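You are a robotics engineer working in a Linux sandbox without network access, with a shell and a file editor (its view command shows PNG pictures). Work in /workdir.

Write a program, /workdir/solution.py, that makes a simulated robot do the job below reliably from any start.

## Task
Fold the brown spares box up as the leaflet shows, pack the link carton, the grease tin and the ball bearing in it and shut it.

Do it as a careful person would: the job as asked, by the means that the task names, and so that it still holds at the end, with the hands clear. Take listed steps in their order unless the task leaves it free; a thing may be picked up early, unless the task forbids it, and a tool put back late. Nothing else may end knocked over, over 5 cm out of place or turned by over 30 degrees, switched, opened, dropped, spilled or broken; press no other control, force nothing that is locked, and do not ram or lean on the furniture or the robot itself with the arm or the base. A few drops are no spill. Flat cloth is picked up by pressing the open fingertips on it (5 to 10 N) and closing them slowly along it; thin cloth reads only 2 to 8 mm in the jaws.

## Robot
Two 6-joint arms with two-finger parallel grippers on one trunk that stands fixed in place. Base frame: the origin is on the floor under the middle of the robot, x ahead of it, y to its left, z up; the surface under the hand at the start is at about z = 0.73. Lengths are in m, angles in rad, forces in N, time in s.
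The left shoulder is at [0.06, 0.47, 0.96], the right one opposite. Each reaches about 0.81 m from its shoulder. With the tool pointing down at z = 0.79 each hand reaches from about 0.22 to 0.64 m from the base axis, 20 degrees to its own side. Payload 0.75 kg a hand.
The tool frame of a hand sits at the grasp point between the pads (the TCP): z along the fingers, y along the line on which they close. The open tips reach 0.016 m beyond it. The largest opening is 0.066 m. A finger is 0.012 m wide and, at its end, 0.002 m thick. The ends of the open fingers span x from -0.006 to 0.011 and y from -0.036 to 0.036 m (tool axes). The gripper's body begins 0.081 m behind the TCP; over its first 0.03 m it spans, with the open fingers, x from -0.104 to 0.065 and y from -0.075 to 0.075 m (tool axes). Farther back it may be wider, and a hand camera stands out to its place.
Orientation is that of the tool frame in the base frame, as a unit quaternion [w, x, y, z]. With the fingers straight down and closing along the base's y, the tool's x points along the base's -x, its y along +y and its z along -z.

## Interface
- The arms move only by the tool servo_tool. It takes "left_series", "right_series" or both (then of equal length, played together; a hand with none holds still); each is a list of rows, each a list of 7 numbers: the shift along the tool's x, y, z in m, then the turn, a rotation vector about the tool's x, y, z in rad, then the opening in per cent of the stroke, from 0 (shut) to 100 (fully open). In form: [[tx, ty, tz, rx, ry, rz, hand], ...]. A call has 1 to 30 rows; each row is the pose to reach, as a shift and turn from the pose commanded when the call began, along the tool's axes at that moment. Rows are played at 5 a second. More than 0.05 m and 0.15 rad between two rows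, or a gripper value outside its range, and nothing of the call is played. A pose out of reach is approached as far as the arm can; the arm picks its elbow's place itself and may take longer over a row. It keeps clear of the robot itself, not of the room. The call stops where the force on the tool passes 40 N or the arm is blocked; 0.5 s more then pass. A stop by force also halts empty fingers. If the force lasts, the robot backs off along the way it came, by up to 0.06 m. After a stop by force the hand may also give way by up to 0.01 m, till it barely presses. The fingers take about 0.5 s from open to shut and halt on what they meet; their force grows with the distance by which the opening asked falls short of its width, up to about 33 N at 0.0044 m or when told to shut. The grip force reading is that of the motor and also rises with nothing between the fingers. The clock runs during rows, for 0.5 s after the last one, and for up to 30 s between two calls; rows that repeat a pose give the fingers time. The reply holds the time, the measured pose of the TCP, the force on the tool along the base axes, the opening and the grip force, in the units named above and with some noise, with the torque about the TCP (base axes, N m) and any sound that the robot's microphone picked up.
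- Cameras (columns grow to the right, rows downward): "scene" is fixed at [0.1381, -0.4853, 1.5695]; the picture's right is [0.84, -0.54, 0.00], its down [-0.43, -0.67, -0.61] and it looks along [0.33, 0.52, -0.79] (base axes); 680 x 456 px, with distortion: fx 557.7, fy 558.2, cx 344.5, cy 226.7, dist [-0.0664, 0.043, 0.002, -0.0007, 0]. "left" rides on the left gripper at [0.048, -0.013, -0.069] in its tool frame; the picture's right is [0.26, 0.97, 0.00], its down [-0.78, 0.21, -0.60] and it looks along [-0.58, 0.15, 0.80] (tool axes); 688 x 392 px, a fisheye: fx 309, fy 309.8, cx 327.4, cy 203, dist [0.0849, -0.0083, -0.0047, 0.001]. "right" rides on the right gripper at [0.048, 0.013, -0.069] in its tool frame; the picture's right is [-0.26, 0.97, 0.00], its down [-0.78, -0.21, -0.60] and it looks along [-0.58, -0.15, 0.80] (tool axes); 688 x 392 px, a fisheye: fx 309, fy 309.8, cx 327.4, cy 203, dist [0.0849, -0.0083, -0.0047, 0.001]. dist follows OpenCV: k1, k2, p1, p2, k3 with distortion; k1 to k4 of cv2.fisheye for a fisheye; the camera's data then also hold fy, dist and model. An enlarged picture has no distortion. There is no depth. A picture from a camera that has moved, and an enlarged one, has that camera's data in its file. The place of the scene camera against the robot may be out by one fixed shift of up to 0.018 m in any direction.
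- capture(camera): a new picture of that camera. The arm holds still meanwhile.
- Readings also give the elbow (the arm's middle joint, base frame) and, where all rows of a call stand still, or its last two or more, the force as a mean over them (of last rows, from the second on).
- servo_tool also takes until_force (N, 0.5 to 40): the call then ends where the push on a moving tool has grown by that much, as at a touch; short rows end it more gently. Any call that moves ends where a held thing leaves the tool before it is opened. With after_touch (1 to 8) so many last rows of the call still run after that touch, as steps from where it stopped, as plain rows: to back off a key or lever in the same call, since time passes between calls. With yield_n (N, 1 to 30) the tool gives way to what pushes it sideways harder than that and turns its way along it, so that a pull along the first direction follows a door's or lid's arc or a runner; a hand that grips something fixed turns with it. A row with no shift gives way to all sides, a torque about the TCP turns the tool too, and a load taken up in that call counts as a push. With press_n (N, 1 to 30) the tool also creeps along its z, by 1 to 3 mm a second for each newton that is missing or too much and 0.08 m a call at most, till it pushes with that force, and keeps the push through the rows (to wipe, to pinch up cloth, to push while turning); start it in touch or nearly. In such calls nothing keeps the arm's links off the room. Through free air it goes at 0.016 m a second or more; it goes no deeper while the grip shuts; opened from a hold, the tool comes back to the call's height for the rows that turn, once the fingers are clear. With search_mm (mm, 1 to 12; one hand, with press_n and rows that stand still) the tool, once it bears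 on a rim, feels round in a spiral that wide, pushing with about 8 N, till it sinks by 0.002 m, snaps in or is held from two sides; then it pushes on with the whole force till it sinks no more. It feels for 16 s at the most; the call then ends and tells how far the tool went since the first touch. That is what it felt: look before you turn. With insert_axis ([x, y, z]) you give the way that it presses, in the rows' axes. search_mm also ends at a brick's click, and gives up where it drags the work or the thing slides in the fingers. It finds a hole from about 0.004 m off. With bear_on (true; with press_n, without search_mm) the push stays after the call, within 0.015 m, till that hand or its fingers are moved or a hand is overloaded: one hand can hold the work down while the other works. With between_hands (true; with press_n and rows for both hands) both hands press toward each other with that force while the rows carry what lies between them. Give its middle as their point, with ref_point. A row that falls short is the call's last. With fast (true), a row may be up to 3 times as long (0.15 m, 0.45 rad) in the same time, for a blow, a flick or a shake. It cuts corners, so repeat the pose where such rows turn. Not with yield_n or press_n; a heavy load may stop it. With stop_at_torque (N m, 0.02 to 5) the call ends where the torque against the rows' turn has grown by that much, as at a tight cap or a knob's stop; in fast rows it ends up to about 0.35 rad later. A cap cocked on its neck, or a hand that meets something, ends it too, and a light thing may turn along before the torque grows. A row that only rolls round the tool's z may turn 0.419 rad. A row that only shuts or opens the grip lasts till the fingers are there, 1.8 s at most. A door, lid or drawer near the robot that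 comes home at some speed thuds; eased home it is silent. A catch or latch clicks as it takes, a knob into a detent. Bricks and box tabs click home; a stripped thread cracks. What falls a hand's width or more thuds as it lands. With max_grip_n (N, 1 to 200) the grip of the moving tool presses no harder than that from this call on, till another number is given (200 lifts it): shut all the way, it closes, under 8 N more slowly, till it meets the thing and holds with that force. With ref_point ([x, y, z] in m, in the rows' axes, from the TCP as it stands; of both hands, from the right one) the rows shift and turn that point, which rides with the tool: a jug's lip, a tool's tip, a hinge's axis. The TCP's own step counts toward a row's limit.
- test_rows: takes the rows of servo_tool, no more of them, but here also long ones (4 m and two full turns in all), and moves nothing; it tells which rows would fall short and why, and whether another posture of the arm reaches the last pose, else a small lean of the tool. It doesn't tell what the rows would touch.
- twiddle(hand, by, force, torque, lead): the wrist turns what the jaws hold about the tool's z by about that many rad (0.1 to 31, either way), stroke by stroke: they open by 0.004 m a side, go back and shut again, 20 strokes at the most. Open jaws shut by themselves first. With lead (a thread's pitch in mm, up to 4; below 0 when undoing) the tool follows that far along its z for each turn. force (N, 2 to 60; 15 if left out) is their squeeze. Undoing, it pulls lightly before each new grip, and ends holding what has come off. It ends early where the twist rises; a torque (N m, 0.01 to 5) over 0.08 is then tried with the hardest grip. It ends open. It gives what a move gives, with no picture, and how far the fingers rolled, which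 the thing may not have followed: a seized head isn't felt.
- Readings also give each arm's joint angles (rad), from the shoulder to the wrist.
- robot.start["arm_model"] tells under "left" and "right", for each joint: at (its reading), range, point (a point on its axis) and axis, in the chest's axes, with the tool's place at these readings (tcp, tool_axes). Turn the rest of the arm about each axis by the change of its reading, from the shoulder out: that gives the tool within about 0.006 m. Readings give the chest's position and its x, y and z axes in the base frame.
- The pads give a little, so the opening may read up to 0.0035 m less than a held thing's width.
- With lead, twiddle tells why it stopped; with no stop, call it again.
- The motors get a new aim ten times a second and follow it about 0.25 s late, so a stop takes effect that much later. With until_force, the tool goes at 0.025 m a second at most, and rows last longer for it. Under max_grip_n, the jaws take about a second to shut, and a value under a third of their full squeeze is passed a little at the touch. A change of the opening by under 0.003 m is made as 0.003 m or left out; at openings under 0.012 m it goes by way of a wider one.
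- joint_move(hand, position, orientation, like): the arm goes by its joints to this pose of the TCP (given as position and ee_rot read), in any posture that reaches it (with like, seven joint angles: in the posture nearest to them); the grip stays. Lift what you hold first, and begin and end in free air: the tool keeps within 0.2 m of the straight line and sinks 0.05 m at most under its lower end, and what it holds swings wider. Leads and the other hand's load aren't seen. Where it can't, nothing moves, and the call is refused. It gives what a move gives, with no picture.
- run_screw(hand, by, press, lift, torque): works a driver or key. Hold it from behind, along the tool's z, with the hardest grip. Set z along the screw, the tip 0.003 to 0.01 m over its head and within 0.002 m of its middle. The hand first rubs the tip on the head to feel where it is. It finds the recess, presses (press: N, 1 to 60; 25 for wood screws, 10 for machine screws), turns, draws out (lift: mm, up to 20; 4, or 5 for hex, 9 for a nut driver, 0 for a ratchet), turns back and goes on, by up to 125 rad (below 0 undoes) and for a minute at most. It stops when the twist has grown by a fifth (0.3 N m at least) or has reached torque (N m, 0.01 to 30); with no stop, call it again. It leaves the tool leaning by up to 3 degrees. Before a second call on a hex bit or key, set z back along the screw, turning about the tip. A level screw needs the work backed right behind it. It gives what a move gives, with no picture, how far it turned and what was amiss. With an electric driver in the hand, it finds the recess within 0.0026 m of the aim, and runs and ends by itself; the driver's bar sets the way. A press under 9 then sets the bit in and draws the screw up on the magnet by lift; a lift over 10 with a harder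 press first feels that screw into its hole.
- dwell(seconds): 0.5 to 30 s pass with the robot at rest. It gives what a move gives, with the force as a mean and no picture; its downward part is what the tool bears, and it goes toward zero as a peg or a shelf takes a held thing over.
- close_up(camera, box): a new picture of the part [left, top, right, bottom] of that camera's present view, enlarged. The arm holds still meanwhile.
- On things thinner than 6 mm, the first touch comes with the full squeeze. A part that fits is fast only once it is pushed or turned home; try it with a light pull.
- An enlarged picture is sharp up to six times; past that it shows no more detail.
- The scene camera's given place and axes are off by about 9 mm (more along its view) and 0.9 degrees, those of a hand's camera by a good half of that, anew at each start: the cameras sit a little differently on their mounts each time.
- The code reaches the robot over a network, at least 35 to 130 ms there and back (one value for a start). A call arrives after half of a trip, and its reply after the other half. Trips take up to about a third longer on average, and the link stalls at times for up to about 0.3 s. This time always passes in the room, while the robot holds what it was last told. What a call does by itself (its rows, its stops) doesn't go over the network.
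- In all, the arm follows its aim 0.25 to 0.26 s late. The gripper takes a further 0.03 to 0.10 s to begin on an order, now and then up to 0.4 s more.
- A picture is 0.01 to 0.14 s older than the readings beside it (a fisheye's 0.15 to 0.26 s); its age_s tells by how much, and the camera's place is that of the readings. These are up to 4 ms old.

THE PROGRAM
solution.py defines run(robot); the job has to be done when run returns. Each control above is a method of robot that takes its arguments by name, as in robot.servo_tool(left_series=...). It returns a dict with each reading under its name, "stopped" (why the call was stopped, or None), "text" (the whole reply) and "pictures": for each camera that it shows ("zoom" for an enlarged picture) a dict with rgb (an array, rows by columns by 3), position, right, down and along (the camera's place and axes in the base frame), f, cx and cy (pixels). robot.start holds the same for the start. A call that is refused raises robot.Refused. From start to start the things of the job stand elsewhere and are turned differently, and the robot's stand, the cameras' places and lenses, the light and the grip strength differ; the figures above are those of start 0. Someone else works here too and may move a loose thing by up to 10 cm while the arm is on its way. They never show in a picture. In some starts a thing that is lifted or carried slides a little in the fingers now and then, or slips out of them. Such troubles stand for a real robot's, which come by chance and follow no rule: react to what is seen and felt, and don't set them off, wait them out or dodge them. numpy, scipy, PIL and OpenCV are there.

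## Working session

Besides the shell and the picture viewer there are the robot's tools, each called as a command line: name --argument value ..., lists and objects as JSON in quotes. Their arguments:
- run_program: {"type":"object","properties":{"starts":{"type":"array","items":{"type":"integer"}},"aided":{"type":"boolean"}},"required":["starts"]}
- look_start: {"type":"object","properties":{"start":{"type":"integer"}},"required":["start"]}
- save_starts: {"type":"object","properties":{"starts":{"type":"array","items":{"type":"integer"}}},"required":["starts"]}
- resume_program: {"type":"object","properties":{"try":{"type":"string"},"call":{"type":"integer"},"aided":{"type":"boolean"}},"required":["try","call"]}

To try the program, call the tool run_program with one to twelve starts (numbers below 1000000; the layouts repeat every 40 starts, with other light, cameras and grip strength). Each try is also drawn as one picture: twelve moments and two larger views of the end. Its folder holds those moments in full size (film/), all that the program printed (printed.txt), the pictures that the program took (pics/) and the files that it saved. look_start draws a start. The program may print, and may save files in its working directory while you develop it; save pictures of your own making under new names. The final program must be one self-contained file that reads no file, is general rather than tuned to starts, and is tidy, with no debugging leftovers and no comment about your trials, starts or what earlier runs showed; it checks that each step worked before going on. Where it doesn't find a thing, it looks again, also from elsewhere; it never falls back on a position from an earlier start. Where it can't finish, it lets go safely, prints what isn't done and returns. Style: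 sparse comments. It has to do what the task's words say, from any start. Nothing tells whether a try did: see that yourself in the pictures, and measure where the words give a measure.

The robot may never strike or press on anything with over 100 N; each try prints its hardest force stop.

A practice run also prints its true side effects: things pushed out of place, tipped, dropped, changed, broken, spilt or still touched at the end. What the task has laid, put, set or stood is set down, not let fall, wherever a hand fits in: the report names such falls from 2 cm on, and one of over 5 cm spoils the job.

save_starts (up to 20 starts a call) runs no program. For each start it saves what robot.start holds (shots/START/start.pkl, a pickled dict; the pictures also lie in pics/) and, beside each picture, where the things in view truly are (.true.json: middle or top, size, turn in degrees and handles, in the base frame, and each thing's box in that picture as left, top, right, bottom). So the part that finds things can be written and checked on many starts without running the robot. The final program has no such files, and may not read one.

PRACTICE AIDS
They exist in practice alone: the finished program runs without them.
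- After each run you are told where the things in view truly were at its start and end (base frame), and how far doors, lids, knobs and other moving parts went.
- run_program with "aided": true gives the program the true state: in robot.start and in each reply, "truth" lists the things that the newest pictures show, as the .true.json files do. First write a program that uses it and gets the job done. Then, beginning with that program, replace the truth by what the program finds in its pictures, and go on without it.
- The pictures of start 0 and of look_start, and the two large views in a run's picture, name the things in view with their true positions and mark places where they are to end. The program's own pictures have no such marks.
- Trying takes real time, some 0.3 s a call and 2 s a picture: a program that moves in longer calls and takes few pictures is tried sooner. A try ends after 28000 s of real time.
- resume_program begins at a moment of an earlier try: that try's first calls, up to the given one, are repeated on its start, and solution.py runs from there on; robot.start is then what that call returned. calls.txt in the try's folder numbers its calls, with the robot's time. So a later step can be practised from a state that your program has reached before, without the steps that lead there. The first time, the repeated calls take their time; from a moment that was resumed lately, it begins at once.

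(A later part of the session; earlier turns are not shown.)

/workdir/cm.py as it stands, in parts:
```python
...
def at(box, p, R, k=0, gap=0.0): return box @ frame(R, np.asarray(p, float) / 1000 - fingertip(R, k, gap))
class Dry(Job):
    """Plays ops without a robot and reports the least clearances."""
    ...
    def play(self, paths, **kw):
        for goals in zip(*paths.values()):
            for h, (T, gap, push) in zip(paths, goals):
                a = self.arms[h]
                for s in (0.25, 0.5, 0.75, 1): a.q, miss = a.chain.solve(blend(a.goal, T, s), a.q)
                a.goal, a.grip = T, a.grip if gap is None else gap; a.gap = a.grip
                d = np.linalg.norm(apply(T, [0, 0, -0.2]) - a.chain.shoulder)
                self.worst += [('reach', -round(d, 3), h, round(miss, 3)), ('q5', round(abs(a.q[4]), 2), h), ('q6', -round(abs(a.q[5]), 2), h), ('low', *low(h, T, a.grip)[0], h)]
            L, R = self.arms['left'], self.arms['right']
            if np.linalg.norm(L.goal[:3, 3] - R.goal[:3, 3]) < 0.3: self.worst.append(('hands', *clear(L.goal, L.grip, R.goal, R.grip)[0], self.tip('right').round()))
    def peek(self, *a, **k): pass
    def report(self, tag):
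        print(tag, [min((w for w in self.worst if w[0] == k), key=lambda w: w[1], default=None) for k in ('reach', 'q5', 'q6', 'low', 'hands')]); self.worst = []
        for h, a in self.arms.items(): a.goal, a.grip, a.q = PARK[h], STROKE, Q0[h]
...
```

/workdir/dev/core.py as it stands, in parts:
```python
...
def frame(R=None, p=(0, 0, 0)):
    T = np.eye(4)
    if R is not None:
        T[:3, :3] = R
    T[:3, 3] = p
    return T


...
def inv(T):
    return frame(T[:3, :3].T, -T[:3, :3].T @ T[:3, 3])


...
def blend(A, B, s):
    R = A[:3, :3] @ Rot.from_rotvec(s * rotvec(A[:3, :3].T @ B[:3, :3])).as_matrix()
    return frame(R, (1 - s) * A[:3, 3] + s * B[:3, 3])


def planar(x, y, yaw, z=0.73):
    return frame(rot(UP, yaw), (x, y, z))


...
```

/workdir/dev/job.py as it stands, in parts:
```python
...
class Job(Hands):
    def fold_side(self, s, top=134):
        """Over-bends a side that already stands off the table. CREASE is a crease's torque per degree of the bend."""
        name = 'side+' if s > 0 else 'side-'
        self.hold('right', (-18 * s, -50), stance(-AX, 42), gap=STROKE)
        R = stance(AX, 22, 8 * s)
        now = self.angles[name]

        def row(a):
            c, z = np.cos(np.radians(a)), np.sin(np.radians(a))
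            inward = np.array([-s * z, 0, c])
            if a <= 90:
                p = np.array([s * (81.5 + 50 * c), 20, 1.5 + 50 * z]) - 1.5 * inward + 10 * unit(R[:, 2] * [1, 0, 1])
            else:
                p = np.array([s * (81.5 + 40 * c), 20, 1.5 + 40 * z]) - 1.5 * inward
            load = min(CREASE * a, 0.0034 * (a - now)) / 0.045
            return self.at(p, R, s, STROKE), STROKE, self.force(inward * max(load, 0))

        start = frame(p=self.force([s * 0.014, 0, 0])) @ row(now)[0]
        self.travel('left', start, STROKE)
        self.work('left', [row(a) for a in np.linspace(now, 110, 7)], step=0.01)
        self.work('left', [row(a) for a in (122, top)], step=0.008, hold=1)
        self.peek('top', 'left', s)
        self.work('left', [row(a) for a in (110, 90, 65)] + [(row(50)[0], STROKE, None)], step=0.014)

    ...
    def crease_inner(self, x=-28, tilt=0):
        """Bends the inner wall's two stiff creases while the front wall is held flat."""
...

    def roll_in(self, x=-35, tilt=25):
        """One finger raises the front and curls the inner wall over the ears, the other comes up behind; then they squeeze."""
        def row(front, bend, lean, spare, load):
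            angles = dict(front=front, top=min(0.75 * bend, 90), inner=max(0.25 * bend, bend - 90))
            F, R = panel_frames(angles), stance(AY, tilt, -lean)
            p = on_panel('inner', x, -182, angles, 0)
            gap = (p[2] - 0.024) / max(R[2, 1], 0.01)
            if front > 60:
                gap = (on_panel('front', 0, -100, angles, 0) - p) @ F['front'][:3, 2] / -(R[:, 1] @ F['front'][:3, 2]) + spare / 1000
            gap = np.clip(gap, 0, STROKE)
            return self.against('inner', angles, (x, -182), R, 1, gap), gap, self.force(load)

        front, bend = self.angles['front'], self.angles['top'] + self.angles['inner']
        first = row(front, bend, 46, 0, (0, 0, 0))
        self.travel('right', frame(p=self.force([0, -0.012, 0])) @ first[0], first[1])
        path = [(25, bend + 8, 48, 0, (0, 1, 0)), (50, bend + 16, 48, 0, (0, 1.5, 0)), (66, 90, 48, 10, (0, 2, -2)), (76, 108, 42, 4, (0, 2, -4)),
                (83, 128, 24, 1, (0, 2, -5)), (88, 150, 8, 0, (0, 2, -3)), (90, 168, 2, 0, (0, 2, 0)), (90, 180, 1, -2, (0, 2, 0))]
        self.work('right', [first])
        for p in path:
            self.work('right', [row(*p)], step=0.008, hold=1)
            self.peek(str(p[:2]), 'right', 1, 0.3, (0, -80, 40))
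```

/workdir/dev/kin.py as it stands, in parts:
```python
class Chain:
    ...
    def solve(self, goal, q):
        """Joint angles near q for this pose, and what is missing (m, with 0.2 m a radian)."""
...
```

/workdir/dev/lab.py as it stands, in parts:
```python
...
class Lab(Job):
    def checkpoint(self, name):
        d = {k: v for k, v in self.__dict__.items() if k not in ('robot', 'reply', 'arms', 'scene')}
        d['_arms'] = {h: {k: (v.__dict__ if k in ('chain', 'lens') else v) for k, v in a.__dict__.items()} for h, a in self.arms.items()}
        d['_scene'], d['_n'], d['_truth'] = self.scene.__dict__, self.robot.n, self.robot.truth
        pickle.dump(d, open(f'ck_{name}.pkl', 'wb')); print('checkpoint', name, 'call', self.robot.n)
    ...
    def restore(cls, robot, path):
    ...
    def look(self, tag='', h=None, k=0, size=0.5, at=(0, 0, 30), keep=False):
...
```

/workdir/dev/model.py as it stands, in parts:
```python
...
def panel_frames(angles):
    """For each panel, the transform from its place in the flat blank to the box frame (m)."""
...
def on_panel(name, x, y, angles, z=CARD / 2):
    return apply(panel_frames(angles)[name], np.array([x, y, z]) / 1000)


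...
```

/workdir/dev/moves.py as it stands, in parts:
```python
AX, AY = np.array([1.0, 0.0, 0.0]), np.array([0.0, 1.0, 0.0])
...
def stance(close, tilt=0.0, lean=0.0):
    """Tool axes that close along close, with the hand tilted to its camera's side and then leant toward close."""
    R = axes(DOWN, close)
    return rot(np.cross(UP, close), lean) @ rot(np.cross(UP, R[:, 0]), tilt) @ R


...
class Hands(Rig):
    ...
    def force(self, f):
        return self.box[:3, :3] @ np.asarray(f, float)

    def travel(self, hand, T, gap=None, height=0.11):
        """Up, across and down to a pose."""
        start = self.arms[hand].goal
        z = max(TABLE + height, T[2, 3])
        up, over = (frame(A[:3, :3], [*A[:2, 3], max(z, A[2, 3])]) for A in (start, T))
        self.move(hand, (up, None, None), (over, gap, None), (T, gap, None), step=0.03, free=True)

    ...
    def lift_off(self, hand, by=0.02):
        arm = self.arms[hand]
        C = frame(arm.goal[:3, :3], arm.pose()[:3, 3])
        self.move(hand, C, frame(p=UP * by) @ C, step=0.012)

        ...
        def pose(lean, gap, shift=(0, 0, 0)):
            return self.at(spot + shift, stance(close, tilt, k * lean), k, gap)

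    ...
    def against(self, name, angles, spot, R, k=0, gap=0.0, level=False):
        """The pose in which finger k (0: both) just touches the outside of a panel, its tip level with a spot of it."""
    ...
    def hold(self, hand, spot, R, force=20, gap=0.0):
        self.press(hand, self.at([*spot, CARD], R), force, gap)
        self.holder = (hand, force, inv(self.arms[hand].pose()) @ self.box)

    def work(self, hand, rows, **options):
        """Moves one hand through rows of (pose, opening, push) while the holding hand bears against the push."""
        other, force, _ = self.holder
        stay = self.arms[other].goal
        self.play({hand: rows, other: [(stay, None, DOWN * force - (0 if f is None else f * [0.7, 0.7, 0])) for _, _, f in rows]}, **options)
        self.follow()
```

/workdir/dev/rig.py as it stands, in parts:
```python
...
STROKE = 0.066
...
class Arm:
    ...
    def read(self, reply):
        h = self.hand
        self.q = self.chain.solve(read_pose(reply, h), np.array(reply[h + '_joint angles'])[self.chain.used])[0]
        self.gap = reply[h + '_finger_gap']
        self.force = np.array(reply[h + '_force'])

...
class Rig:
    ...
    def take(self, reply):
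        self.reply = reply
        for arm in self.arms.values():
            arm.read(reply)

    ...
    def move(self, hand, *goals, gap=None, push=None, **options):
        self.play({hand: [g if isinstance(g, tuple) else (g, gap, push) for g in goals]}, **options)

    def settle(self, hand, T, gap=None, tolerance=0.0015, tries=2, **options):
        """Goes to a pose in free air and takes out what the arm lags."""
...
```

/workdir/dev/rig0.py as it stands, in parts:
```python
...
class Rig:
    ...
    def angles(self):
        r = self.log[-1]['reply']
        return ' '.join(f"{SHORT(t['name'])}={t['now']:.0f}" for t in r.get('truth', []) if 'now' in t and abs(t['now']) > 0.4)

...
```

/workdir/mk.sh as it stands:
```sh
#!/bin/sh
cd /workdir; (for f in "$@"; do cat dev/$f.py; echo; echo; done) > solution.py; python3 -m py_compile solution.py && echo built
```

resume_program --try "036_start12" --call 221 --aided true

```text
start 12: the program crashed; ended at 377 s after 8 calls; force stops 0; side effects: spares box is still touched; picture: runs/037_start12/film.png
truly, at the start (base frame, m): brown spares box middle [0.421, 0.032, 0.731], turned -1.0 degrees; link carton middle [0.562, -0.223, 0.739], turned -148.0 degrees; brown spares box inside top [0.421, 0.034, 0.733], turned -1.0 degrees; grease tin middle [0.316, -0.218, 0.739], turned 109.0 degrees; ball bearing middle [0.461, -0.201, 0.739], turned -28.0 degrees; brown spares box left side middle [0.314, 0.034, 0.731], turned to 0.0 degrees (shut 90.0, open 0.0); brown spares box left back ear middle [0.316, 0.145, 0.731], turned to 0.0 degrees (shut 90.0, open 0.0); brown spares box back wall middle [0.423, 0.144, 0.731], turned to -0.0 degrees (shut 90.0, open 0.0); wheel fork middle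 [0.404, -0.439, 0.751], turned -88.0 degrees; brown spares box left front ear middle [0.312, -0.078, 0.731], turned to -0.0 degrees (shut 90.0, open 0.0); brown spares box left lid wing middle [0.329, 0.255, 0.731], turned to 0.0 degrees (shut 90.0, open 0.0); brown spares box inner wall middle [0.417, -0.136, 0.731], turned to 0.0 degrees (shut 90.0, open 0.0); brown spares box front wall middle [0.418, -0.08, 0.731], turned to -0.0 degrees (shut 90.0, open 0.0); brown spares box lid middle [0.425, 0.25, 0.731], turned to 0.0 degrees (shut 90.0, open 0.0); wheel fork middle [0.274, -0.437, 0.751], turned -92.0 degrees; wheel fork middle [0.404, -0.509, 0.751], turned -93.0 degrees
truly, at the end (base frame, m): brown spares box middle [0.379, 0.096, 0.731], turned -3.0 degrees; link carton middle [0.562, -0.223, 0.739], turned -148.0 degrees; brown spares box inside top [0.379, 0.098, 0.733], turned -3.0 degrees; grease tin middle [0.316, -0.218, 0.739], turned 109.0 degrees; ball bearing middle [0.461, -0.201, 0.739], turned -28.0 degrees; brown spares box back wall middle [0.384, 0.208, 0.732], turned to 0.0 degrees (shut 90.0, open 0.0); brown spares box right back ear middle [0.451, 0.184, 0.766], turned to 74.1 degrees (shut 90.0, open 0.0); brown spares box left back ear middle [0.314, 0.19, 0.766], turned to 74.1 degrees (shut 90.0, open 0.0); brown spares box right side middle [0.471, 0.092, 0.754], turned to 64.0 degrees (shut 90.0, open 0.0); brown spares box left side middle [0.286, 0.1, 0.754], turned to 62.7 degrees (shut 90.0, open 0.0); brown spares box right front ear middle [0.442, -0.002, 0.766], turned to 65.9 degrees (shut 90.0, open 0.0); brown spares box left front ear middle [0.307, 0.009, 0.767], turned to 75.1 degrees (shut 90.0, open 0.0);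 brown spares box front wall middle [0.373, -0.016, 0.732], turned to 0.0 degrees (shut 90.0, open 0.0); brown spares box lid middle [0.389, 0.314, 0.732], turned to -0.0 degrees (shut 90.0, open 0.0); brown spares box wall top middle [0.372, -0.043, 0.734], turned to 51.9 degrees (shut 90.0, open 0.0); brown spares box inner wall middle [0.371, -0.054, 0.76], turned to 14.8 degrees (shut 90.0, open 0.0)
truly, parts that move: brown spares box left side turns from 90 (shut) to 0 (open) degrees: 0 at the start, 0 to 62.7 on the way, 62.7 at the end; brown spares box left back ear turns from 90 (shut) to 0 (open) degrees: 0 at the start, 0 to 74.5 on the way, 74.1 at the end; brown spares box back wall turns from 90 (shut) to 0 (open) degrees: -0 at the start, -0 to -0 on the way, 0 at the end; brown spares box left front ear turns from 90 (shut) to 0 (open) degrees: -0 at the start, -0 to 77.5 on the way, 75.1 at the end; brown spares box left lid wing turns from 90 (shut) to 0 (open) degrees: 0 at the start, 0 to 0 on the way, 0 at the end; brown spares box inner wall turns from 90 (shut) to 0 (open) degrees: 0 at the start, 0 to 31.9 on the way, 14.8 at the end; brown spares box front wall turns from 90 (shut) to 0 (open) degrees: -0 at the start, -0 to -0 on the way, 0 at the end; brown spares box lid turns from 90 (shut) to 0 (open) degrees: 0 at the start, 0 to 0 on the way, -0 at the end
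slid  | fear+=66 fear-=75 inner=15 side+=64 side-=63 top=52 ??? | off [-1.  1.] -3 
checkpoint slid call 229
Traceback (most recent call last):
  File "solution.py", line 999, in run
    g.roll_in()
    ~~~~~~~~~^^
  File "solution.py", line 909, in roll_in
    self.travel('right', frame(p=self.force([0, -0.012, 0])) @ first[0], first[1])
    ~~~~~~~~~~~^^^^^^^^^^^^^^^^^^^^^^^^^^^^^^^^^^^^^^^^^^^^^^^^^^^^^^^^^^^^^^^^^^^
  File "solution.py", line 735, in travel
    self.move(hand, (up, None, None), (over, gap, None), (T, gap, None), step=0.03, free=True)
    ~~~~~~~~~^^^^^^^^^^^^^^^^^^^^^^^^^^^^^^^^^^^^^^^^^^^^^^^^^^^^^^^^^^^^^^^^^^^^^^^^^^^^^^^^^
  File "solution.py", line 543, in move
    self.play({hand: [g if isinstance(g, tuple) else (g, gap, push) for g in goals]}, **options)
    ~~~~~~~~~^^^^^^^^^^^^^^^^^^^^^^^^^^^^^^^^^^^^^^^^^^^^^^^^^^^^^^^^^^^^^^^^^^^^^^^^^^^^^^^^^^^
  File "solution.py", line 980, in play
    try: super().play(paths, **kw)
         ~~~~~~~~~~~~^^^^^^^^^^^^^
  File "solution.py", line 522, in play
    orders = {h: self.arms[h].orders(rows[h][1:]) for h in paths}
                 ~~~~~~~~~~~~~~~~~~~^^^^^^^^^^^^^
  File "solution.py", line 474, in orders
    raise Trouble(f'the {self.hand} hand cannot reach {T[:3, 3].round(3)}')
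<run_path>.Trouble: the right hand cannot reach [ 0.338 -0.094  0.84 ]
```

```bash
cd /workdir && python3 - <<'E'
s=open('cm.py').read()
s=s.replace("for s in (0.25, 0.5, 0.75, 1): a.q, miss = a.chain.solve(blend(a.goal, T, s), a.q)",
"""miss = 0
                for s in np.linspace(0.1, 1, 10):
                    a.q, m = a.chain.solve(blend(a.goal, T, s), a.q); miss = max(miss, m); self.worst += [('q5', round(a.q[4], 2), h), ('miss', -round(m, 3), h)]""")
s=s.replace("for k in ('reach', 'q5', 'q6', 'low', 'hands')","for k in ('miss', 'reach', 'q5', 'q6', 'low', 'hands')")
s=s.replace("('reach', -round(d, 3), h, round(miss, 3))","('reach', -round(d, 3), h)")
open('cm.py','w').write(s)
s=open('dev/job.py').read()
s=s.replace("F, R = panel_frames(angles), stance(AY, tilt, -lean)","F, R = panel_frames(angles), stance(AY, tilt * (1 - lean / 48), -lean)")
open('dev/job.py','w').write(s)
E
cat > dev/e17.py <<'E'
def run(robot):
    g = Lab.restore(robot, '/workdir/runs/037_start12/ck_slid.pkl'); g.mute = ('bear',)
    g.holder = ('left', 18, inv(g.arms['left'].pose()) @ g.box); g.angles['front'] = 0
    g.roll_in()
    g.checkpoint('rolled')
E
./mk.sh core model vision kin rig calib moves job lab e17 && cat > t3.py <<'E'
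from cm import *
A={'side+':63,'side-':63,'fear+':70,'fear-':70,'bear+':70,'bear-':70,'inner':15,'top':55,'front':0}
for y in (0.095,0.07,0.12):
  d=Dry(planar(0.385,y,0),A)
  d.hold('left', (8, 35), stance(AX, 35), 18)
  d.roll_in(); d.report('')
E
python3 t3.py
```

```text
built
 [('miss', -0.0, 'left'), ('reach', -0.522, 'right'), ('q5', 0.32, 'right'), ('q6', -2.01, 'left'), ('low', 32, 'cam', 'left'), ('hands', 40, 'dummy', 'bar', array([-35., -73.,  16.]))]
 [('miss', -0.0, 'left'), ('reach', -0.499, 'right'), ('q5', 0.29, 'right'), ('q6', -1.93, 'left'), ('low', 32, 'cam', 'left'), ('hands', 40, 'dummy', 'bar', array([-35., -73.,  16.]))]
 [('miss', -0.0, 'left'), ('reach', -0.545, 'right'), ('q5', 0.35, 'right'), ('q6', -2.09, 'left'), ('low', 32, 'cam', 'left'), ('hands', 40, 'dummy', 'bar', array([-35., -73.,  16.]))]
```

resume_program --try "037_start12" --call 229 --aided true

```text
start 12: the program ran to its end; ended at 395 s after 18 calls; force stops 0; side effects: spares box is still touched; spares box inner is still touched; spares box left front ear is still touched; picture: runs/038_start12/film.png
truly, at the start (base frame, m): brown spares box middle [0.421, 0.032, 0.731], turned -1.0 degrees; link carton middle [0.562, -0.223, 0.739], turned -148.0 degrees; brown spares box inside top [0.421, 0.034, 0.733], turned -1.0 degrees; grease tin middle [0.316, -0.218, 0.739], turned 109.0 degrees; ball bearing middle [0.461, -0.201, 0.739], turned -28.0 degrees; brown spares box left side middle [0.314, 0.034, 0.731], turned to 0.0 degrees (shut 90.0, open 0.0); brown spares box left back ear middle [0.316, 0.145, 0.731], turned to 0.0 degrees (shut 90.0, open 0.0); brown spares box back wall middle [0.423, 0.144, 0.731], turned to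 -0.0 degrees (shut 90.0, open 0.0); wheel fork middle [0.404, -0.439, 0.751], turned -88.0 degrees; brown spares box left front ear middle [0.312, -0.078, 0.731], turned to -0.0 degrees (shut 90.0, open 0.0); brown spares box left lid wing middle [0.329, 0.255, 0.731], turned to 0.0 degrees (shut 90.0, open 0.0); brown spares box inner wall middle [0.417, -0.136, 0.731], turned to 0.0 degrees (shut 90.0, open 0.0); brown spares box front wall middle [0.418, -0.08, 0.731], turned to -0.0 degrees (shut 90.0, open 0.0); brown spares box lid middle [0.425, 0.25, 0.731], turned to 0.0 degrees (shut 90.0, open 0.0); wheel fork middle [0.274, -0.437, 0.751], turned -92.0 degrees; wheel fork middle [0.404, -0.509, 0.751], turned -93.0 degrees
truly, at the end (base frame, m): brown spares box middle [0.378, 0.096, 0.731], turned -3.0 degrees; link carton middle [0.562, -0.223, 0.739], turned -148.0 degrees; brown spares box inside top [0.378, 0.098, 0.733], turned -3.0 degrees; grease tin middle [0.316, -0.218, 0.739], turned 109.0 degrees; ball bearing middle [0.461, -0.201, 0.739], turned -28.0 degrees; brown spares box left front ear middle [0.307, 0.021, 0.767], turned to 98.0 degrees (shut 90.0, open 0.0); brown spares box inner wall middle [0.373, -0.01, 0.739], turned to 27.1 degrees (shut 90.0, open 0.0); brown spares box front wall middle [0.373, -0.015, 0.731], turned to -0.0 degrees (shut 90.0, open 0.0); brown spares box wall top middle [0.372, -0.037, 0.734], turned to 144.9 degrees (shut 90.0, open 0.0); brown spares box back wall middle [0.383, 0.208, 0.731], turned to 0.0 degrees (shut 90.0, open 0.0); brown spares box right back ear middle [0.45, 0.184, 0.766], turned to 74.1 degrees (shut 90.0, open 0.0); brown spares box left back ear middle [0.313, 0.19, 0.766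], turned to 74.1 degrees (shut 90.0, open 0.0); brown spares box right side middle [0.47, 0.092, 0.754], turned to 64.0 degrees (shut 90.0, open 0.0); brown spares box left side middle [0.285, 0.101, 0.754], turned to 62.2 degrees (shut 90.0, open 0.0); brown spares box right front ear middle [0.441, 0.015, 0.767], turned to 98.6 degrees (shut 90.0, open 0.0); brown spares box lid middle [0.388, 0.315, 0.732], turned to -0.0 degrees (shut 90.0, open 0.0)
truly, parts that move: brown spares box left side turns from 90 (shut) to 0 (open) degrees: 0 at the start, 0 to 62.7 on the way, 62.2 at the end; brown spares box left back ear turns from 90 (shut) to 0 (open) degrees: 0 at the start, 0 to 74.4 on the way, 74.1 at the end; brown spares box back wall turns from 90 (shut) to 0 (open) degrees: -0 at the start, -0 to -0 on the way, 0 at the end; brown spares box left front ear turns from 90 (shut) to 0 (open) degrees: -0 at the start, -0 to 99.3 on the way, 98 at the end; brown spares box left lid wing turns from 90 (shut) to 0 (open) degrees: 0 at the start, 0 to 0 on the way, 0 at the end; brown spares box inner wall turns from 90 (shut) to 0 (open) degrees: 0 at the start, 0 to 27.1 on the way, 27.1 at the end; brown spares box front wall turns from 90 (shut) to 0 (open) degrees: -0 at the start, -0 to 2.7 on the way, -0 at the end; brown spares box lid turns from 90 (shut) to 0 (open) degrees: 0 at the start, 0 to 0 on the way, -0 at the end
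(25, 74.7) tip [ -36.6 -126.1   67.6] F [-1.2 -2.3  0.9] gap 59 | fear+=66 fear-=75 inner=15 side+=64 side-=63 top=53 ??? | off [-1. -0.] -1 
(50, 82.7) tip [-29.8 -93.1  73.3] F [-2.3 -5.1  0.7] gap 65 | fear+=66 fear-=75 front=3 inner=17 side+=64 side-=63 top=73 ??? | off [-0. -1.] 0 
(66, 90) tip [-29.  -72.2  65.9] F [-2.1 -7.7  2.9] gap 62 | fear+=86 fear-=86 inner=23 side+=64 side-=63 top=124 ??? | off [-1.  0.] 0 
(76, 108) tip [-29.9 -58.   48.1] F [-1.8 -6.8  5.5] gap 54 | fear+=98 fear-=98 inner=24 side+=64 side-=63 top=147 ??? | off [-1.  0.] 0 
(83, 128) tip [-32.6 -54.4  29.2] F [-1.  -4.2  4.4] gap 42 | fear+=99 fear-=98 inner=24 side+=64 side-=63 top=147 ??? | off [-1.  0.] 0 
(88, 150) tip [-33.7 -60.1  16.2] F [-1.  -4.2  3.2] gap 29 | fear+=99 fear-=99 inner=24 side+=64 side-=63 top=148 ??? | off [-1.  0.] 0 
(90, 168) tip [-35.7 -67.3  13.7] F [-2.3 -5.2  1.8] gap 18 | fear+=99 fear-=99 inner=24 side+=64 side-=63 top=148 ??? | off [-1.  0.] 0 
(90, 180) tip [-36.4 -72.9  14.1] F [1.4 0.8 2.7] gap 8 | fear+=99 fear-=98 inner=27 side+=64 side-=62 top=145 ??? | off [-0. -1.] 0 
checkpoint rolled call 247
```

```bash
cd /workdir
python3 - <<'E'
s=open('dev/job.py').read()
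i=s.index("    def roll_in(")
s=s[:i]+'''    def lift_front(self, x=-10, tilt=20, top=60):
        """Takes the upright inner wall between the fingers and pulls the front wall off the table by it."""
        bend, inner = self.angles['top'] + self.angles['inner'], self.angles['inner']

        def row(front, gap, load):
            slope = bend + front * (105 - bend) / top
            angles = dict(front=front, top=slope - front - inner, inner=inner)
            p = on_panel('inner', x, -170, angles) * 1000
            return self.at(p, stance(AY, tilt, slope - 90)), gap, self.force(panel_frames(angles)['front'][:3, 2] * load)

        start = row(self.angles.get('front', 0), 0.03, 0)[0]
        self.travel('right', start @ frame(p=[0, 0, -0.035]), 0.03)
        self.work('right', [(start, 0.03, None)], step=0.012)
        self.work('right', [(start, 0.0, None)], hold=4, max_grip_n=20)
        self.work('right', [row(a, 0.0, 5) for a in np.linspace(10, top, 6)], step=0.008, hold=1)
        self.peek('lift', 'right', 0, 0.3, (0, -100, 30))
        self.work('right', [row(a, 0.0, 0) for a in (45, 30)], step=0.012)
        self.work('right', [row(30, 0.03, 0)], hold=1, max_grip_n=200)
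        self.move('right', row(30, 0.03, 0)[0] @ frame(p=[0, 0, -0.04]))

    def roll_in(self, x=-25, tilt=25):
        """The lower finger raises the front; the upper one curls the inner wall over the ears; then they squeeze."""
        def raised(front, lean):
            R = stance(AY, tilt * (1 - lean / 48), -lean)
            angles = dict(front=front, top=70, inner=15)
            return self.against('front', angles, (x, -118), R, -1, STROKE), STROKE, self.force(panel_frames(angles)['front'][:3, 2] * 6)

        def curled(front, bend, lean, spare, load):
            angles = dict(front=front, top=min(bend - 20, 95), inner=max(20, bend - 95))
            F, R = panel_frames(angles), stance(AY, tilt * (1 - lean / 48), -lean)
            p = on_panel('inner', x, -180, angles, 0)
            gap = (on_panel('front', 0, -100, angles, 0) - p) @ F['front'][:3, 2] / -(R[:, 1] @ F['front'][:3, 2]) + spare / 1000
            gap = np.clip(gap, 0, STROKE)
            return self.against('inner', angles, (x, -180), R, 1, gap), gap, self.force(load)

        R = stance(AY, 2, -44)
        self.travel('right', self.at([x, -165, 12], R, -1, STROKE), STROKE)
        self.settle('right', self.at([x, -155, 3], R, -1, STROKE))
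        self.work('right', [(self.at([x, -125, 4], R, -1, STROKE), STROKE, None)], step=0.008)
        self.peek('under', 'right', -1, 0.3, (0, -80, 40))
        for p in ((45, 48), (70, 48), (86, 48)):
            self.work('right', [raised(*p)], step=0.008, hold=1)
            self.peek(str(p), 'right', -1, 0.3, (0, -80, 40))
        path = [(86, 100, 46, 0, (0, 3, -4)), (87, 115, 36, 0, (0, 3, -6)), (88, 132, 22, 0, (0, 3, -6)), (89, 150, 8, 0, (0, 3, -3)),
                (90, 168, 2, 0, (0, 3, 0)), (90, 180, 1, -2, (0, 3, 0))]
        for p in path:
            self.work('right', [curled(*p)], step=0.008, hold=1)
            self.peek(str(p[:2]), 'right', 1, 0.3, (0, -80, 40))
'''
open('dev/job.py','w').write(s)
E
cat > dev/e17.py <<'E'
def run(robot):
    g = Lab.restore(robot, '/workdir/runs/037_start12/ck_slid.pkl'); g.mute = ('bear',)
    g.angles['front'] = 0
    g.lift_off('left'); g.hold('left', (8, 10), stance(AX, 42), 25)
    g.lift_front()
    g.look('lifted', at=(0, -60, 30), size=0.35)
    g.checkpoint('lifted')
    g.roll_in()
    g.checkpoint('rolled')
E
./mk.sh core model vision kin rig calib moves job lab e17 && cat > t3.py <<'E'
from cm import *
A={'side+':63,'side-':63,'fear+':70,'fear-':70,'bear+':70,'bear-':70,'inner':15,'top':55,'front':0}
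for y,h in ((0.095,10),(0.12,10),(0.095,-10)):
  d=Dry(planar(0.385,y,0),A)
  d.hold('left', (8, h), stance(AX, 42), 18)
  d.lift_front(); d.report('lift')
  d.hold('left', (8, h), stance(AX, 42), 18)
  d.angles['front']=28
  d.roll_in(); d.report('roll')
E
python3 t3.py
```

```text
built
lift [('miss', -0.0, 'left'), ('reach', -0.57, 'right'), ('q5', 0.29, 'right'), ('q6', -2.22, 'left'), ('low', 20, 'cam', 'left'), ('hands', 8, 'dummy', 'bar', array([ -10., -105.,   77.]))]
roll [('miss', -0.0, 'left'), ('reach', -0.526, 'right'), ('q5', 0.34, 'right'), ('q6', -2.22, 'left'), ('low', 20, 'cam', 'left'), ('hands', 30, 'dummy', 'bar', array([-25., -74.,  17.]))]
lift [('miss', -0.0, 'left'), ('reach', -0.593, 'right'), ('q5', 0.34, 'right'), ('q6', -2.29, 'left'), ('low', 20, 'cam', 'left'), ('hands', 8, 'dummy', 'bar', array([ -10., -105.,   77.]))]
roll [('miss', -0.0, 'left'), ('reach', -0.549, 'right'), ('q5', 0.37, 'right'), ('q6', -2.29, 'left'), ('low', 20, 'cam', 'left'), ('hands', 30, 'dummy', 'bar', array([-25., -74.,  17.]))]
lift [('miss', -0.0, 'left'), ('reach', -0.57, 'right'), ('q5', 0.29, 'right'), ('q6', -2.16, 'left'), ('low', 20, 'cam', 'left'), ('hands', -4, 'dummy', 'bar', array([ -10., -105.,   77.]))]
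roll [('miss', -0.0, 'left'), ('reach', -0.526, 'right'), ('q5', 0.34, 'right'), ('q6', -2.16, 'left'), ('low', 20, 'cam', 'left'), ('hands', 21, 'dummy', 'bar', array([-25., -74.,  17.]))]
```

```bash
cd /workdir && sed -i 's/def lift_front(self, x=-10, tilt=20, top=60)/def lift_front(self, x=-10, tilt=20, top=52)/; s/slope = bend + front \* (105 - bend) \/ top/slope = bend + front * (92 - bend) \/ top/; s/for a in (45, 30)\], step=0.012)/for a in (40, 26)], step=0.012)/; s/row(30, 0.03, 0)/row(26, 0.03, 0)/' dev/job.py && sed -i 's/(8, 10), stance/(8, 18), stance/' dev/e17.py && ./mk.sh core model vision kin rig calib moves job lab e17 && sed -i 's/((0.095,10),(0.12,10),(0.095,-10))/((0.095,18),(0.12,18))/' t3.py && python3 t3.py
```

```text
built
lift [('miss', -0.0, 'left'), ('reach', -0.518, 'right'), ('q5', 0.29, 'right'), ('q6', -2.25, 'left'), ('low', 20, 'cam', 'left'), ('hands', 52, 'dummy', 'bar', array([ -10., -118.,   74.]))]
roll [('miss', -0.0, 'left'), ('reach', -0.526, 'right'), ('q5', 0.34, 'right'), ('q6', -2.25, 'left'), ('low', 20, 'cam', 'left'), ('hands', 35, 'dummy', 'bar', array([-25., -74.,  17.]))]
lift [('miss', -0.0, 'left'), ('reach', -0.54, 'right'), ('q5', 0.34, 'right'), ('q6', -2.31, 'left'), ('low', 20, 'cam', 'left'), ('hands', 52, 'dummy', 'bar', array([ -10., -118.,   74.]))]
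roll [('miss', -0.0, 'left'), ('reach', -0.549, 'right'), ('q5', 0.37, 'right'), ('q6', -2.31, 'left'), ('low', 20, 'cam', 'left'), ('hands', 36, 'dummy', 'bar', array([-25., -74.,  17.]))]
```

resume_program --try "037_start12" --call 229 --aided true

```text
start 12: the program crashed; ended at 412 s after 27 calls; force stops 0; side effects: spares box is still touched; spares box front is still touched; picture: runs/039_start12/film.png
truly, at the start (base frame, m): brown spares box middle [0.421, 0.032, 0.731], turned -1.0 degrees; link carton middle [0.562, -0.223, 0.739], turned -148.0 degrees; brown spares box inside top [0.421, 0.034, 0.733], turned -1.0 degrees; grease tin middle [0.316, -0.218, 0.739], turned 109.0 degrees; ball bearing middle [0.461, -0.201, 0.739], turned -28.0 degrees; brown spares box left side middle [0.314, 0.034, 0.731], turned to 0.0 degrees (shut 90.0, open 0.0); brown spares box left back ear middle [0.316, 0.145, 0.731], turned to 0.0 degrees (shut 90.0, open 0.0); brown spares box back wall middle [0.423, 0.144, 0.731], turned to -0.0 degrees (shut 90.0, open 0.0); wheel fork middle [0.404, -0.439, 0.751], turned -88.0 degrees; brown spares box left front ear middle [0.312, -0.078, 0.731], turned to -0.0 degrees (shut 90.0, open 0.0); brown spares box left lid wing middle [0.329, 0.255, 0.731], turned to 0.0 degrees (shut 90.0, open 0.0); brown spares box inner wall middle [0.417, -0.136, 0.731], turned to 0.0 degrees (shut 90.0, open 0.0); brown spares box front wall middle [0.418, -0.08, 0.731], turned to -0.0 degrees (shut 90.0, open 0.0); brown spares box lid middle [0.425, 0.25, 0.731], turned to 0.0 degrees (shut 90.0, open 0.0); wheel fork middle [0.274, -0.437, 0.751], turned -92.0 degrees; wheel fork middle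 [0.404, -0.509, 0.751], turned -93.0 degrees
truly, at the end (base frame, m): brown spares box middle [0.381, 0.098, 0.731], turned -3.0 degrees; brown spares box inside top [0.381, 0.1, 0.733], turned -3.0 degrees; grease tin middle [0.316, -0.218, 0.739], turned 109.0 degrees; ball bearing middle [0.461, -0.201, 0.739], turned -28.0 degrees; brown spares box front wall middle [0.376, -0.007, 0.748], turned to 42.1 degrees (shut 90.0, open 0.0); brown spares box left front ear middle [0.31, 0.011, 0.766], turned to 75.6 degrees (shut 90.0, open 0.0); brown spares box wall top middle [0.375, -0.025, 0.769], turned to 53.2 degrees (shut 90.0, open 0.0); brown spares box inner wall middle [0.375, -0.016, 0.795], turned to 14.7 degrees (shut 90.0, open 0.0); brown spares box right side middle [0.473, 0.093, 0.755], turned to 66.3 degrees (shut 90.0, open 0.0); brown spares box back wall middle [0.387, 0.21, 0.732], turned to 0.1 degrees (shut 90.0, open 0.0); brown spares box right back ear middle [0.453, 0.185, 0.765], turned to 74.0 degrees (shut 90.0, open 0.0); brown spares box right front ear middle [0.443, 0.0, 0.765], turned to 66.4 degrees (shut 90.0, open 0.0); brown spares box left back ear middle [0.318, 0.192, 0.766], turned to 74.0 degrees (shut 90.0, open 0.0); brown spares box left side middle [0.289, 0.103, 0.754], turned to 64.0 degrees (shut 90.0, open 0.0); brown spares box lid middle [0.392, 0.316, 0.732], turned to -0.1 degrees (shut 90.0, open 0.0); brown spares box left lid wing middle [0.296, 0.324, 0.732], turned to 0.0 degrees (shut 90.0, open 0.0)
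truly, parts that move: brown spares box left side turns from 90 (shut) to 0 (open) degrees: 0 at the start, 0 to 64 on the way, 64 at the end; brown spares box left back ear turns from 90 (shut) to 0 (open) degrees: 0 at the start, 0 to 74.1 on the way, 74 at the end; brown spares box back wall turns from 90 (shut) to 0 (open) degrees: -0 at the start, -0 to 0.1 on the way, 0.1 at the end; brown spares box left front ear turns from 90 (shut) to 0 (open) degrees: -0 at the start, -0 to 84.3 on the way, 75.6 at the end; brown spares box left lid wing turns from 90 (shut) to 0 (open) degrees: 0 at the start, 0 to 0 on the way, 0 at the end; brown spares box inner wall turns from 90 (shut) to 0 (open) degrees: 0 at the start, 0 to 14.8 on the way, 14.7 at the end; brown spares box front wall turns from 90 (shut) to 0 (open) degrees: -0 at the start, -0 to 72.4 on the way, 42.1 at the end; brown spares box lid turns from 90 (shut) to 0 (open) degrees: 0 at the start, -0.1 to 0 on the way, -0.1 at the end
lift tip [  -8.6 -116.9   74.3] F [-1.4 -6.3 -3.7] gap 2 | fear+=69 fear-=75 front=52 inner=8 side+=64 side-=63 top=33 ??? | off [ 1. -2.] 0 
lifted  | fear+=66 fear-=75 front=18 inner=12 side+=64 side-=63 top=50 ??? | off [ 0. -2.] 0 
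checkpoint lifted call 244
under tip [ -23.1 -128.3    3.1] F [-1.4 -2.5  1.7] gap 66 | fear+=66 fear-=75 front=18 inner=12 side+=64 side-=63 top=50 ??? | off [ 0. -2.] 0 
(45, 48) tip [ -26.7 -107.3   20.9] F [ 0.6 -4.  -2.8] gap 66 | fear+=66 fear-=75 front=47 inner=12 side+=64 side-=63 top=50 ??? | off [ 0. -2.] 0 
(70, 48) tip [ -26.4 -100.1   25.5] F [-1.  -5.4 -4.1] gap 66 | fear+=77 fear-=78 front=64 inner=12 side+=64 side-=63 top=49 ??? | off [ 0. -2.] 0 
(86, 48) tip [-26.  -96.3  27.6] F [ -6.6 -18.2   6.2] gap 66 | fear+=84 fear-=84 front=72 inner=12 side+=64 side-=63 top=45 ??? | off [ 0. -2.] 0 
Traceback (most recent call last):
  File "solution.py", line 1026, in run
    g.roll_in()
    ~~~~~~~~~^^
  File "solution.py", line 941, in roll_in
    self.work('right', [curled(*p)], step=0.008, hold=1)
    ~~~~~~~~~^^^^^^^^^^^^^^^^^^^^^^^^^^^^^^^^^^^^^^^^^^^
  File "solution.py", line 829, in work
    self.play({hand: rows, other: [(stay, None, DOWN * force - (0 if f is None else f * [0.7, 0.7, 0])) for _, _, f in rows]}, **options)
    ~~~~~~~~~^^^^^^^^^^^^^^^^^^^^^^^^^^^^^^^^^^^^^^^^^^^^^^^^^^^^^^^^^^^^^^^^^^^^^^^^^^^^^^^^^^^^^^^^^^^^^^^^^^^^^^^^^^^^^^^^^^^^^^^^^^^^
  File "solution.py", line 1007, in play
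    try: super().play(paths, **kw)
         ~~~~~~~~~~~~^^^^^^^^^^^^^
  File "solution.py", line 537, in play
    raise Trouble(reply['stopped'])
<run_path>.Trouble: stopped in row 5 (right hand): the held thing left the tool; the commanded pose is now the measured one
```

```bash
cd /workdir
python3 - <<'E'
s=open('dev/job.py').read()
s=s.replace("def fold_side(self, s, top=134):","def fold_side(self, s, top=152, wait=10):")
s=s.replace("self.hold('right', (-18 * s, -50)","self.hold('right', (-22 * s, -50)")
s=s.replace("""[row(a) for a in (122, top)], step=0.008, hold=1)
        self.peek('top', 'left', s)""","""[row(a) for a in np.linspace(120, top, 4)], step=0.008, hold=1)
        self.peek('top', 'left', s)
        if wait:
            self.take(self.robot.dwell(seconds=wait))
            self.peek('waited', 'left', s)""")
s=s.replace("for a in (110, 90, 65)] + [(row(50)[0], STROKE, None)], step=0.014)","for a in (135, 115, 95)] + [(row(70)[0], STROKE, None)], step=0.014)")
open('dev/job.py','w').write(s)
E
cat dev/e15.py; cat dev/e16.py; cat runs/032_start12/printed.txt | cut -c1-200
```

```text
def run(robot):
    g = Lab.restore(robot, '/workdir/runs/021_start12/ck_c.pkl')
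    g.state('start'); g.box = g.true_box()
    t = np.radians(50)
    zr, yr = [0, np.sin(t), -np.cos(t)], [-1, 0, 0]
    H = lambda z: g.tool([40, -60, z], zr, yr)
    g.move('right', H(100), free=True); g.touch('right', H(3), 15)
    R = rot([0, 1, 0], -10) @ rot([1, 0, 0], -15)
    def P(th, r=44, off=0, gap=0.0):
        a = np.radians(th); n = np.array([-np.sin(a), 0, -np.cos(a)])
        return g.tool(np.array([-81.5 - r * np.cos(a), 30, 1.5 + r * np.sin(a)]) + n * off, R @ [0, 0, -1], R @ [1, 0, 0], -1, gap)
    S = lambda tag: g.state(tag, 'left', -1, 0.3, (-70, 0, 20))
    g.move('left', P(0, 62, -12, 0.066), gap=0.066)
    g.move('left', P(0, 62, -12, 0.066), P(20, 85), gap=0.066)
    g.move('left', P(20, 85), P(0, 70, -8), P(10, 44, 2), gap=0)
    lo = 25
    for top, wait in ((135, 0), (135, 0), (135, 0), (135, 0), (135, 30), (135, 30), (135, 0)):
        g.move('left', *[P(th, 44, 4) for th in np.linspace(lo, top, 7)], step=0.014, hold=1)
        if wait: g.robot.dwell(seconds=wait)
        S(f'{top} wait {wait}')
        lo = 40
        g.move('left', *[P(th, 44, 4) for th in np.linspace(top, 35, 6)], step=0.02); S('off')
def run(robot):
    g = Lab.restore(robot, '/workdir/runs/015_start12/ck_cal.pkl')
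    g.drag('left', planar(0.39, 0.15, 0)); g.box = planar(0.39, 0.15, 0); g.look('dragged')
    g.pry('left', AY, (0, -136.6), -AY, 53.4, 12); g.look('inner')
    g.pry('left', AX, (-81.5, 0), -AX, 50.1); g.look('near')
    g.pry('left', AX, (81.5, 0), AX, 50.1); g.look('far')
    g.checkpoint('pried')
    for s in (-1, 1):
        g.fold_side(s); g.lift_off('left', 0.06); g.lift_off('right'); g.look('side')
    g.checkpoint('sides')
   120r 49.7,-49.7,8.8 / -16.2,-50.1,8.8 g65.9/0 F-3,-3,0 d-1,0,-1 r-0.3,0.0,-0.3
   121r 50.9,-49.2,10.5 / -15.0,-49.0,10.7 g65.9/0 F-0,-1,-1 d0,1,1 r-0.0,0.1,0.3
   122r 52.8,-48.7,3.4 / -13.1,-48.7,3.3 g65.9/0 F-1,-2,1 d2,1,2 r0.2,-0.0,-0.0
   123r 52.9,-49.8,3.1 / -12.8,-49.2,3.4 g65.7/0 F1,5,23 d0,-1,-0 r0.2,-0.0,0.5
   125l -71.1,17.7,39.3 / -5.7,17.3,47.9 g65.9/2 F-6,-0,0 d-2,-2,-1 r0.6,-0.1,0.1
   125r 53.2,-50.1,3.2 / -12.7,-49.5,3.3 g65.9/0 F1,-2,25 d0,-1,-0 r0.2,0.4,0.4
   126l -55.2,18.2,30.6 / 10.1,17.9,39.5 g65.9/2 F-6,1,5 d-0,-2,-1 r0.3,-0.2,0.1
   126r 53.0,-49.8,3.0 / -12.9,-49.2,3.3 g65.9/0 F1,-2,25 d0,-1,-0 r0.2,0.3,0.4
top tip [-55.1  18.2  30.6] F [-5.6  1.2  4.7] gap 66 | inner=11 side+=26 side-=134 top=4 ?? | off [-0.  0.] 0 
   130l -112.6,20.8,25.8 / -47.8,21.0,34.9 g65.5/0 F1,0,0 d1,1,-3 r-0.0,0.1,-0.2
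   130r 53.0,-49.4,3.0 / -12.9,-48.9,3.1 g65.9/0 F-5,-5,25 d0,-1,-0 r0.1,0.3,0.4
side  | inner=11 side+=26 side-=69 top=4 ?? | off [-0.  0.] 0 
   142l 4.8,22.9,40.0 / 70.0,23.2,30.3 g65.9/1 F9,-2,-3 d1,3,-9 r0.3,0.1,-0.4
   143l -6.4,22.4,36.1 / 58.9,23.0,27.2 g65.9/1 F11,-2,0 d4,3,-4 r-0.4,-0.1,-0.4
top tip [59.  23.2 27.2] F [10.6 -2.4  0. ] gap 66 | bear+=-2 fear+=-2 inner=11 side+=136 side-=69 top=4 ?? | off [1. 2.] 0 
   147l 47.5,20.3,37.0 / 112.3,20.0,27.3 g65.5/0 F-3,1,1 d-1,0,-1 r0.5,0.1,0.0
side  | inner=11 side+=70 side-=69 top=4 ??? | off [1. 1.] 0 
checkpoint sides call 156
```

```bash
cd /workdir && for r in 021 022 023 024; do echo == $r; cut -c1-210 runs/${r}_start12/printed.txt | head -24; done; echo; cut -c1-200 runs/033_start12/printed.txt | grep -v '^   '
```

```text
== 021
shut tip [-68.5  -2.7   3.2] F [ 1.7 -5.6 15.5] gap 63 |  | box [-1. -0.] 0 0 0
      outer [-131.1   -2.8    0.5] grip 7.3
40 tip [-74.8  -3.    4.8] F [-4.   1.2 19.3] gap 51 | Lside=48 | box [-1. -0.] 0 0 0
      outer [-114.2   -2.7   37.9] grip 5.0
open tip [-75.5  -3.2   4.3] F [-2.5  0.3 22.3] gap 64 | Lside=20 | box [ 1. -1.] 0 0 0
      outer [-124.2   -2.7   45.2] grip 0.0
back tip [-76.7  -2.6   3.1] F [-1.3 -1.  16.1] gap 66 | Lside=20 | box [ 1. -1.] 0 0 0
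      outer [-142.2   -2.3    3.4] grip 0.1
checkpoint b call 54
shut tip [-77.6  -2.5   3.1] F [-2.8 -0.8 17.7] gap 49 | Lside=20 | box [ 0. -1.] 0 0 0
      outer [-126.7   -1.7    2.8] grip 7.7
shut tip [-77.6  -2.5   3.1] F [-2.8 -0.1 21.4] gap 49 | Lside=20 | box [ 0. -1.] 0 0 0
      outer [-126.7   -1.7    2.8] grip 7.7
40 tip [-80.2  -3.4   4.5] F [-6.   5.6 20.9] gap 44 | Lside=61 | box [ 0. -1.] 0 0 0
      outer [-113.5   -2.7   32.7] grip 9.8
open tip [-75.6  -4.7   4.5] F [ 1.  -4.5 17.7] gap 64 | Lside=28 | box [ 4. -2.] 0 0 0
      outer [-124.3   -4.5   45.4] grip 0.2
back tip [-76.2  -3.9   3. ] F [-0.6 -1.4 15.1] gap 65 | Lside=28 | box [ 4. -2.] 0 0 0
      outer [-141.5   -3.4    3.1] grip 0.1
checkpoint c call 64
shut tip [-75.3  -4.5   3.4] F [-5.2  1.4 18.1] gap 43 | Lside=28 | box [ 6. -3.] 0 1 0
      outer [-118.1   -3.6    3.4] grip 8.9
shut tip [-75.3  -4.3   3.4] F [-0.5 -2.7 18.1] gap 43 | Lside=28 | box [ 6. -3.] 0 0 0
      outer [-117.9   -3.6    3.2] grip 9.0
== 022
start  | Lside=28 | box [ 4. -2.] 0 0 0
90 tip [-88.4  28.9  47.8] F [-5.7  3.5  0.2] gap 66 | Lside=81 | box [1. 1.] -1 1 0
off tip [-78.9  31.9  86.7] F [ 0.6 -0.5 -1.8] gap 66 | Lside=39 | box [3. 2.] -2 0 0
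90 tip [-83.8  29.   47. ] F [-1.8  3.3  1.3] gap 0 | Lside=38 | box [3. 2.] -2 0 0
off tip [-136.9   32.5   61.8] F [ 1.5 -1.8 -1.6] gap 0 | Lside=35 | box [3. 2.] -2 0 0
120 tip [-69.2  24.5  44.1] F [-7.   3.2  2.6] gap 0 | Lside=105 | box [3. 2.] -2 0 0
off tip [-136.    31.9   62.1] F [ 1.5 -3.6 -1.3] gap 0 | Lside=52 | box [3. 2.] -2 0 0
150 tip [-48.5  24.2  31.4] F [-6.2  5.6  6.5] gap 0 | Lside=137 Lbackear=-5 Lfrontear=-5 | box [3. 2.] -2 0 0
off tip [-136.5   31.9   62.1] F [ 1.5 -3.1 -1.3] gap 0 | Lside=71 Lbackear=-1 Lfrontear=-1 | box [3. 2.] -2 0 0
175 tip [-38.9  22.6  24.3] F [-10.6  11.2  19.7] gap 0 | Lside=149 frontwall=1 Lbackear=-33 Lfrontear=-33 | box [ 7. -1.] -1 0 0
off tip [-136.4   30.7   61.9] F [ 3.2 -2.6 -2.7] gap 0 | frontwall=1 Lside=79 Lbackear=-21 Lfrontear=-21 | box [ 7. -1.] -1 0 0
175 tip [-37.7  24.2  20.5] F [-9.7  9.8 15.4] gap 0 | Lside=159 Lbackear=-74 Lfrontear=-74 | box [ 8. -2.] -1 0 0
off tip [-134.7   32.1   61.6] F [ 2.1 -2.7 -1.3] gap 0 | Lside=95 Lbackear=-41 Lfrontear=-41 | box [ 8. -2.] -1 0 0
later tip [-134.7   32.1   61.6] F [ 2.1 -2.7 -1.3] gap 0 | Lside=95 Lbackear=-41 Lfrontear=-41 | box [ 8. -2.] -1 0 0
checkpoint a call 106
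== 023
start  | Lside=28 | box [ 4. -2.] 0 0 0
135 wait 0 tip [-60.2  23.9  37.5] F [-5.7  1.7  3.1] gap 0 | Lside=101 | box [15. -3.] -3 0 0
off tip [-118.4   28.6   24.4] F [ 0.4 -0.1  0.3] gap 0 | Lside=50 | box [15. -3.] -3 0 0
135 wait 0 tip [-45.9  25.1  47.8] F [-1.9  2.5  7.8] gap 0 | Lside=113 | box [15. -3.] -3 0 0
off tip [-118.4   29.5   23.5] F [0.6 0.6 1.7] gap 0 | Lside=54 | box [15. -3.] -3 0 0
135 wait 0 tip [-59.6  25.3  36.1] F [-5.3  2.1  2. ] gap 0 | Lside=102 | box [16. -3.] -3 0 0
off tip [-117.4   29.4   23.6] F [ 0.6 -1.4  1.6] gap 0 | Lside=57 | box [16. -3.] -3 0 0
135 wait 0 tip [-58.2  25.5  38.3] F [-6.8  3.6  2.8] gap 0 | Lside=103 | box [16. -3.] -3 0 0
off tip [-117.5   29.8   24.7] F [ 0.1 -1.1  1.6] gap 0 | Lside=57 | box [16. -3.] -3 0 0
135 wait 30 tip [-58.9  24.9  37.7] F [-7.   3.4  2.4] gap 0 | Lside=106 | box [16. -3.] -3 0 0
off tip [-117.7   28.5   25.9] F [0.5 0.1 1.5] gap 0 | Lside=59 | box [16. -3.] -3 0 0
135 wait 30 tip [-57.1  24.7  37.5] F [-5.5  3.4  3.7] gap 0 | Lside=108 | box [17. -3.] -3 0 0
off tip [-117.7   28.6   24.4] F [ 1.5 -0.5  0.9] gap 0 | Lside=61 | box [17. -3.] -3 0 0
135 wait 0 tip [-57.8  25.5  35.8] F [-4.8  2.8  1.8] gap 0 | Lside=103 | box [17. -3.] -3 0 0
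off tip [-116.4   28.6   24.6] F [ 1.3 -1.   1.3] gap 0 | Lside=61 | box [17. -3.] -3 0 0
== 024
dragged  |  | off [  3. -15.] -3 
inner  | top=7 | off [-1.  7.] 0 
near  | side-=20 top=7 | off [ 5. -2.] -1 
far  | side-=20 top=7 | off [5. 0.] 1 
checkpoint pried call 83
Traceback (most recent call last):
  File "solution.py", line 905, in run
    g.fold_side(s); g.lift_off('left', 0.06); g.lift_off('right'); g.look('side')
    ~~~~~~~~~~~^^^
  File "solution.py", line 815, in fold_side
    self.travel('left', start, STROKE)
    ~~~~~~~~~~~^^^^^^^^^^^^^^^^^^^^^^^
  File "solution.py", line 734, in travel
    self.move(hand, (up, None, None), (over, gap, None), (T, gap, None), step=0.03, free=True)
    ~~~~~~~~~^^^^^^^^^^^^^^^^^^^^^^^^^^^^^^^^^^^^^^^^^^^^^^^^^^^^^^^^^^^^^^^^^^^^^^^^^^^^^^^^^
  File "solution.py", line 543, in move
    self.play({hand: [g if isinstance(g, tuple) else (g, gap, push) for g in goals]}, **options)
    ~~~~~~~~~^^^^^^^^^^^^^^^^^^^^^^^^^^^^^^^^^^^^^^^^^^^^^^^^^^^^^^^^^^^^^^^^^^^^^^^^^^^^^^^^^^^
  File "solution.py", line 537, in play
    raise Trouble(reply['stopped'])

top tip [-63.   56.3  39.1] F [-1.4  2.5  1.7] gap 0 | bear-=143 inner=11 side+=70 side-=74 top=4 ?? | off [-1. -1.] 0 
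top tip [61.8 61.2 38.8] F [-3.9  3.4  1.9] gap 0 | bear+=142 bear-=74 inner=11 side+=73 side-=68 top=4 ??? | off [-1. -1.] 0 
back ears  | bear+=74 bear-=74 inner=11 side+=67 side-=68 top=4 ??? | off [-1. -1.] 0 
checkpoint back call 181
top tip [-70.4 -58.4  35.1] F [-1.8 -5.8  1.5] gap 0 | bear+=74 bear-=74 fear-=147 inner=11 side+=67 side-=64 top=4 ?? | off [ 4. -2.] 1 
top tip [ 65.8 -61.1  33.5] F [-4.1 -6.1  1.1] gap 0 | bear+=74 bear-=74 fear+=130 fear-=76 inner=11 side+=64 side-=63 top=4 ??? | off [ 3. -2.] 1 
front ears  | bear+=74 bear-=74 fear+=66 fear-=76 inner=11 side+=64 side-=63 top=4 ?? | off [ 3. -2.] 0 
checkpoint ears call 204
```

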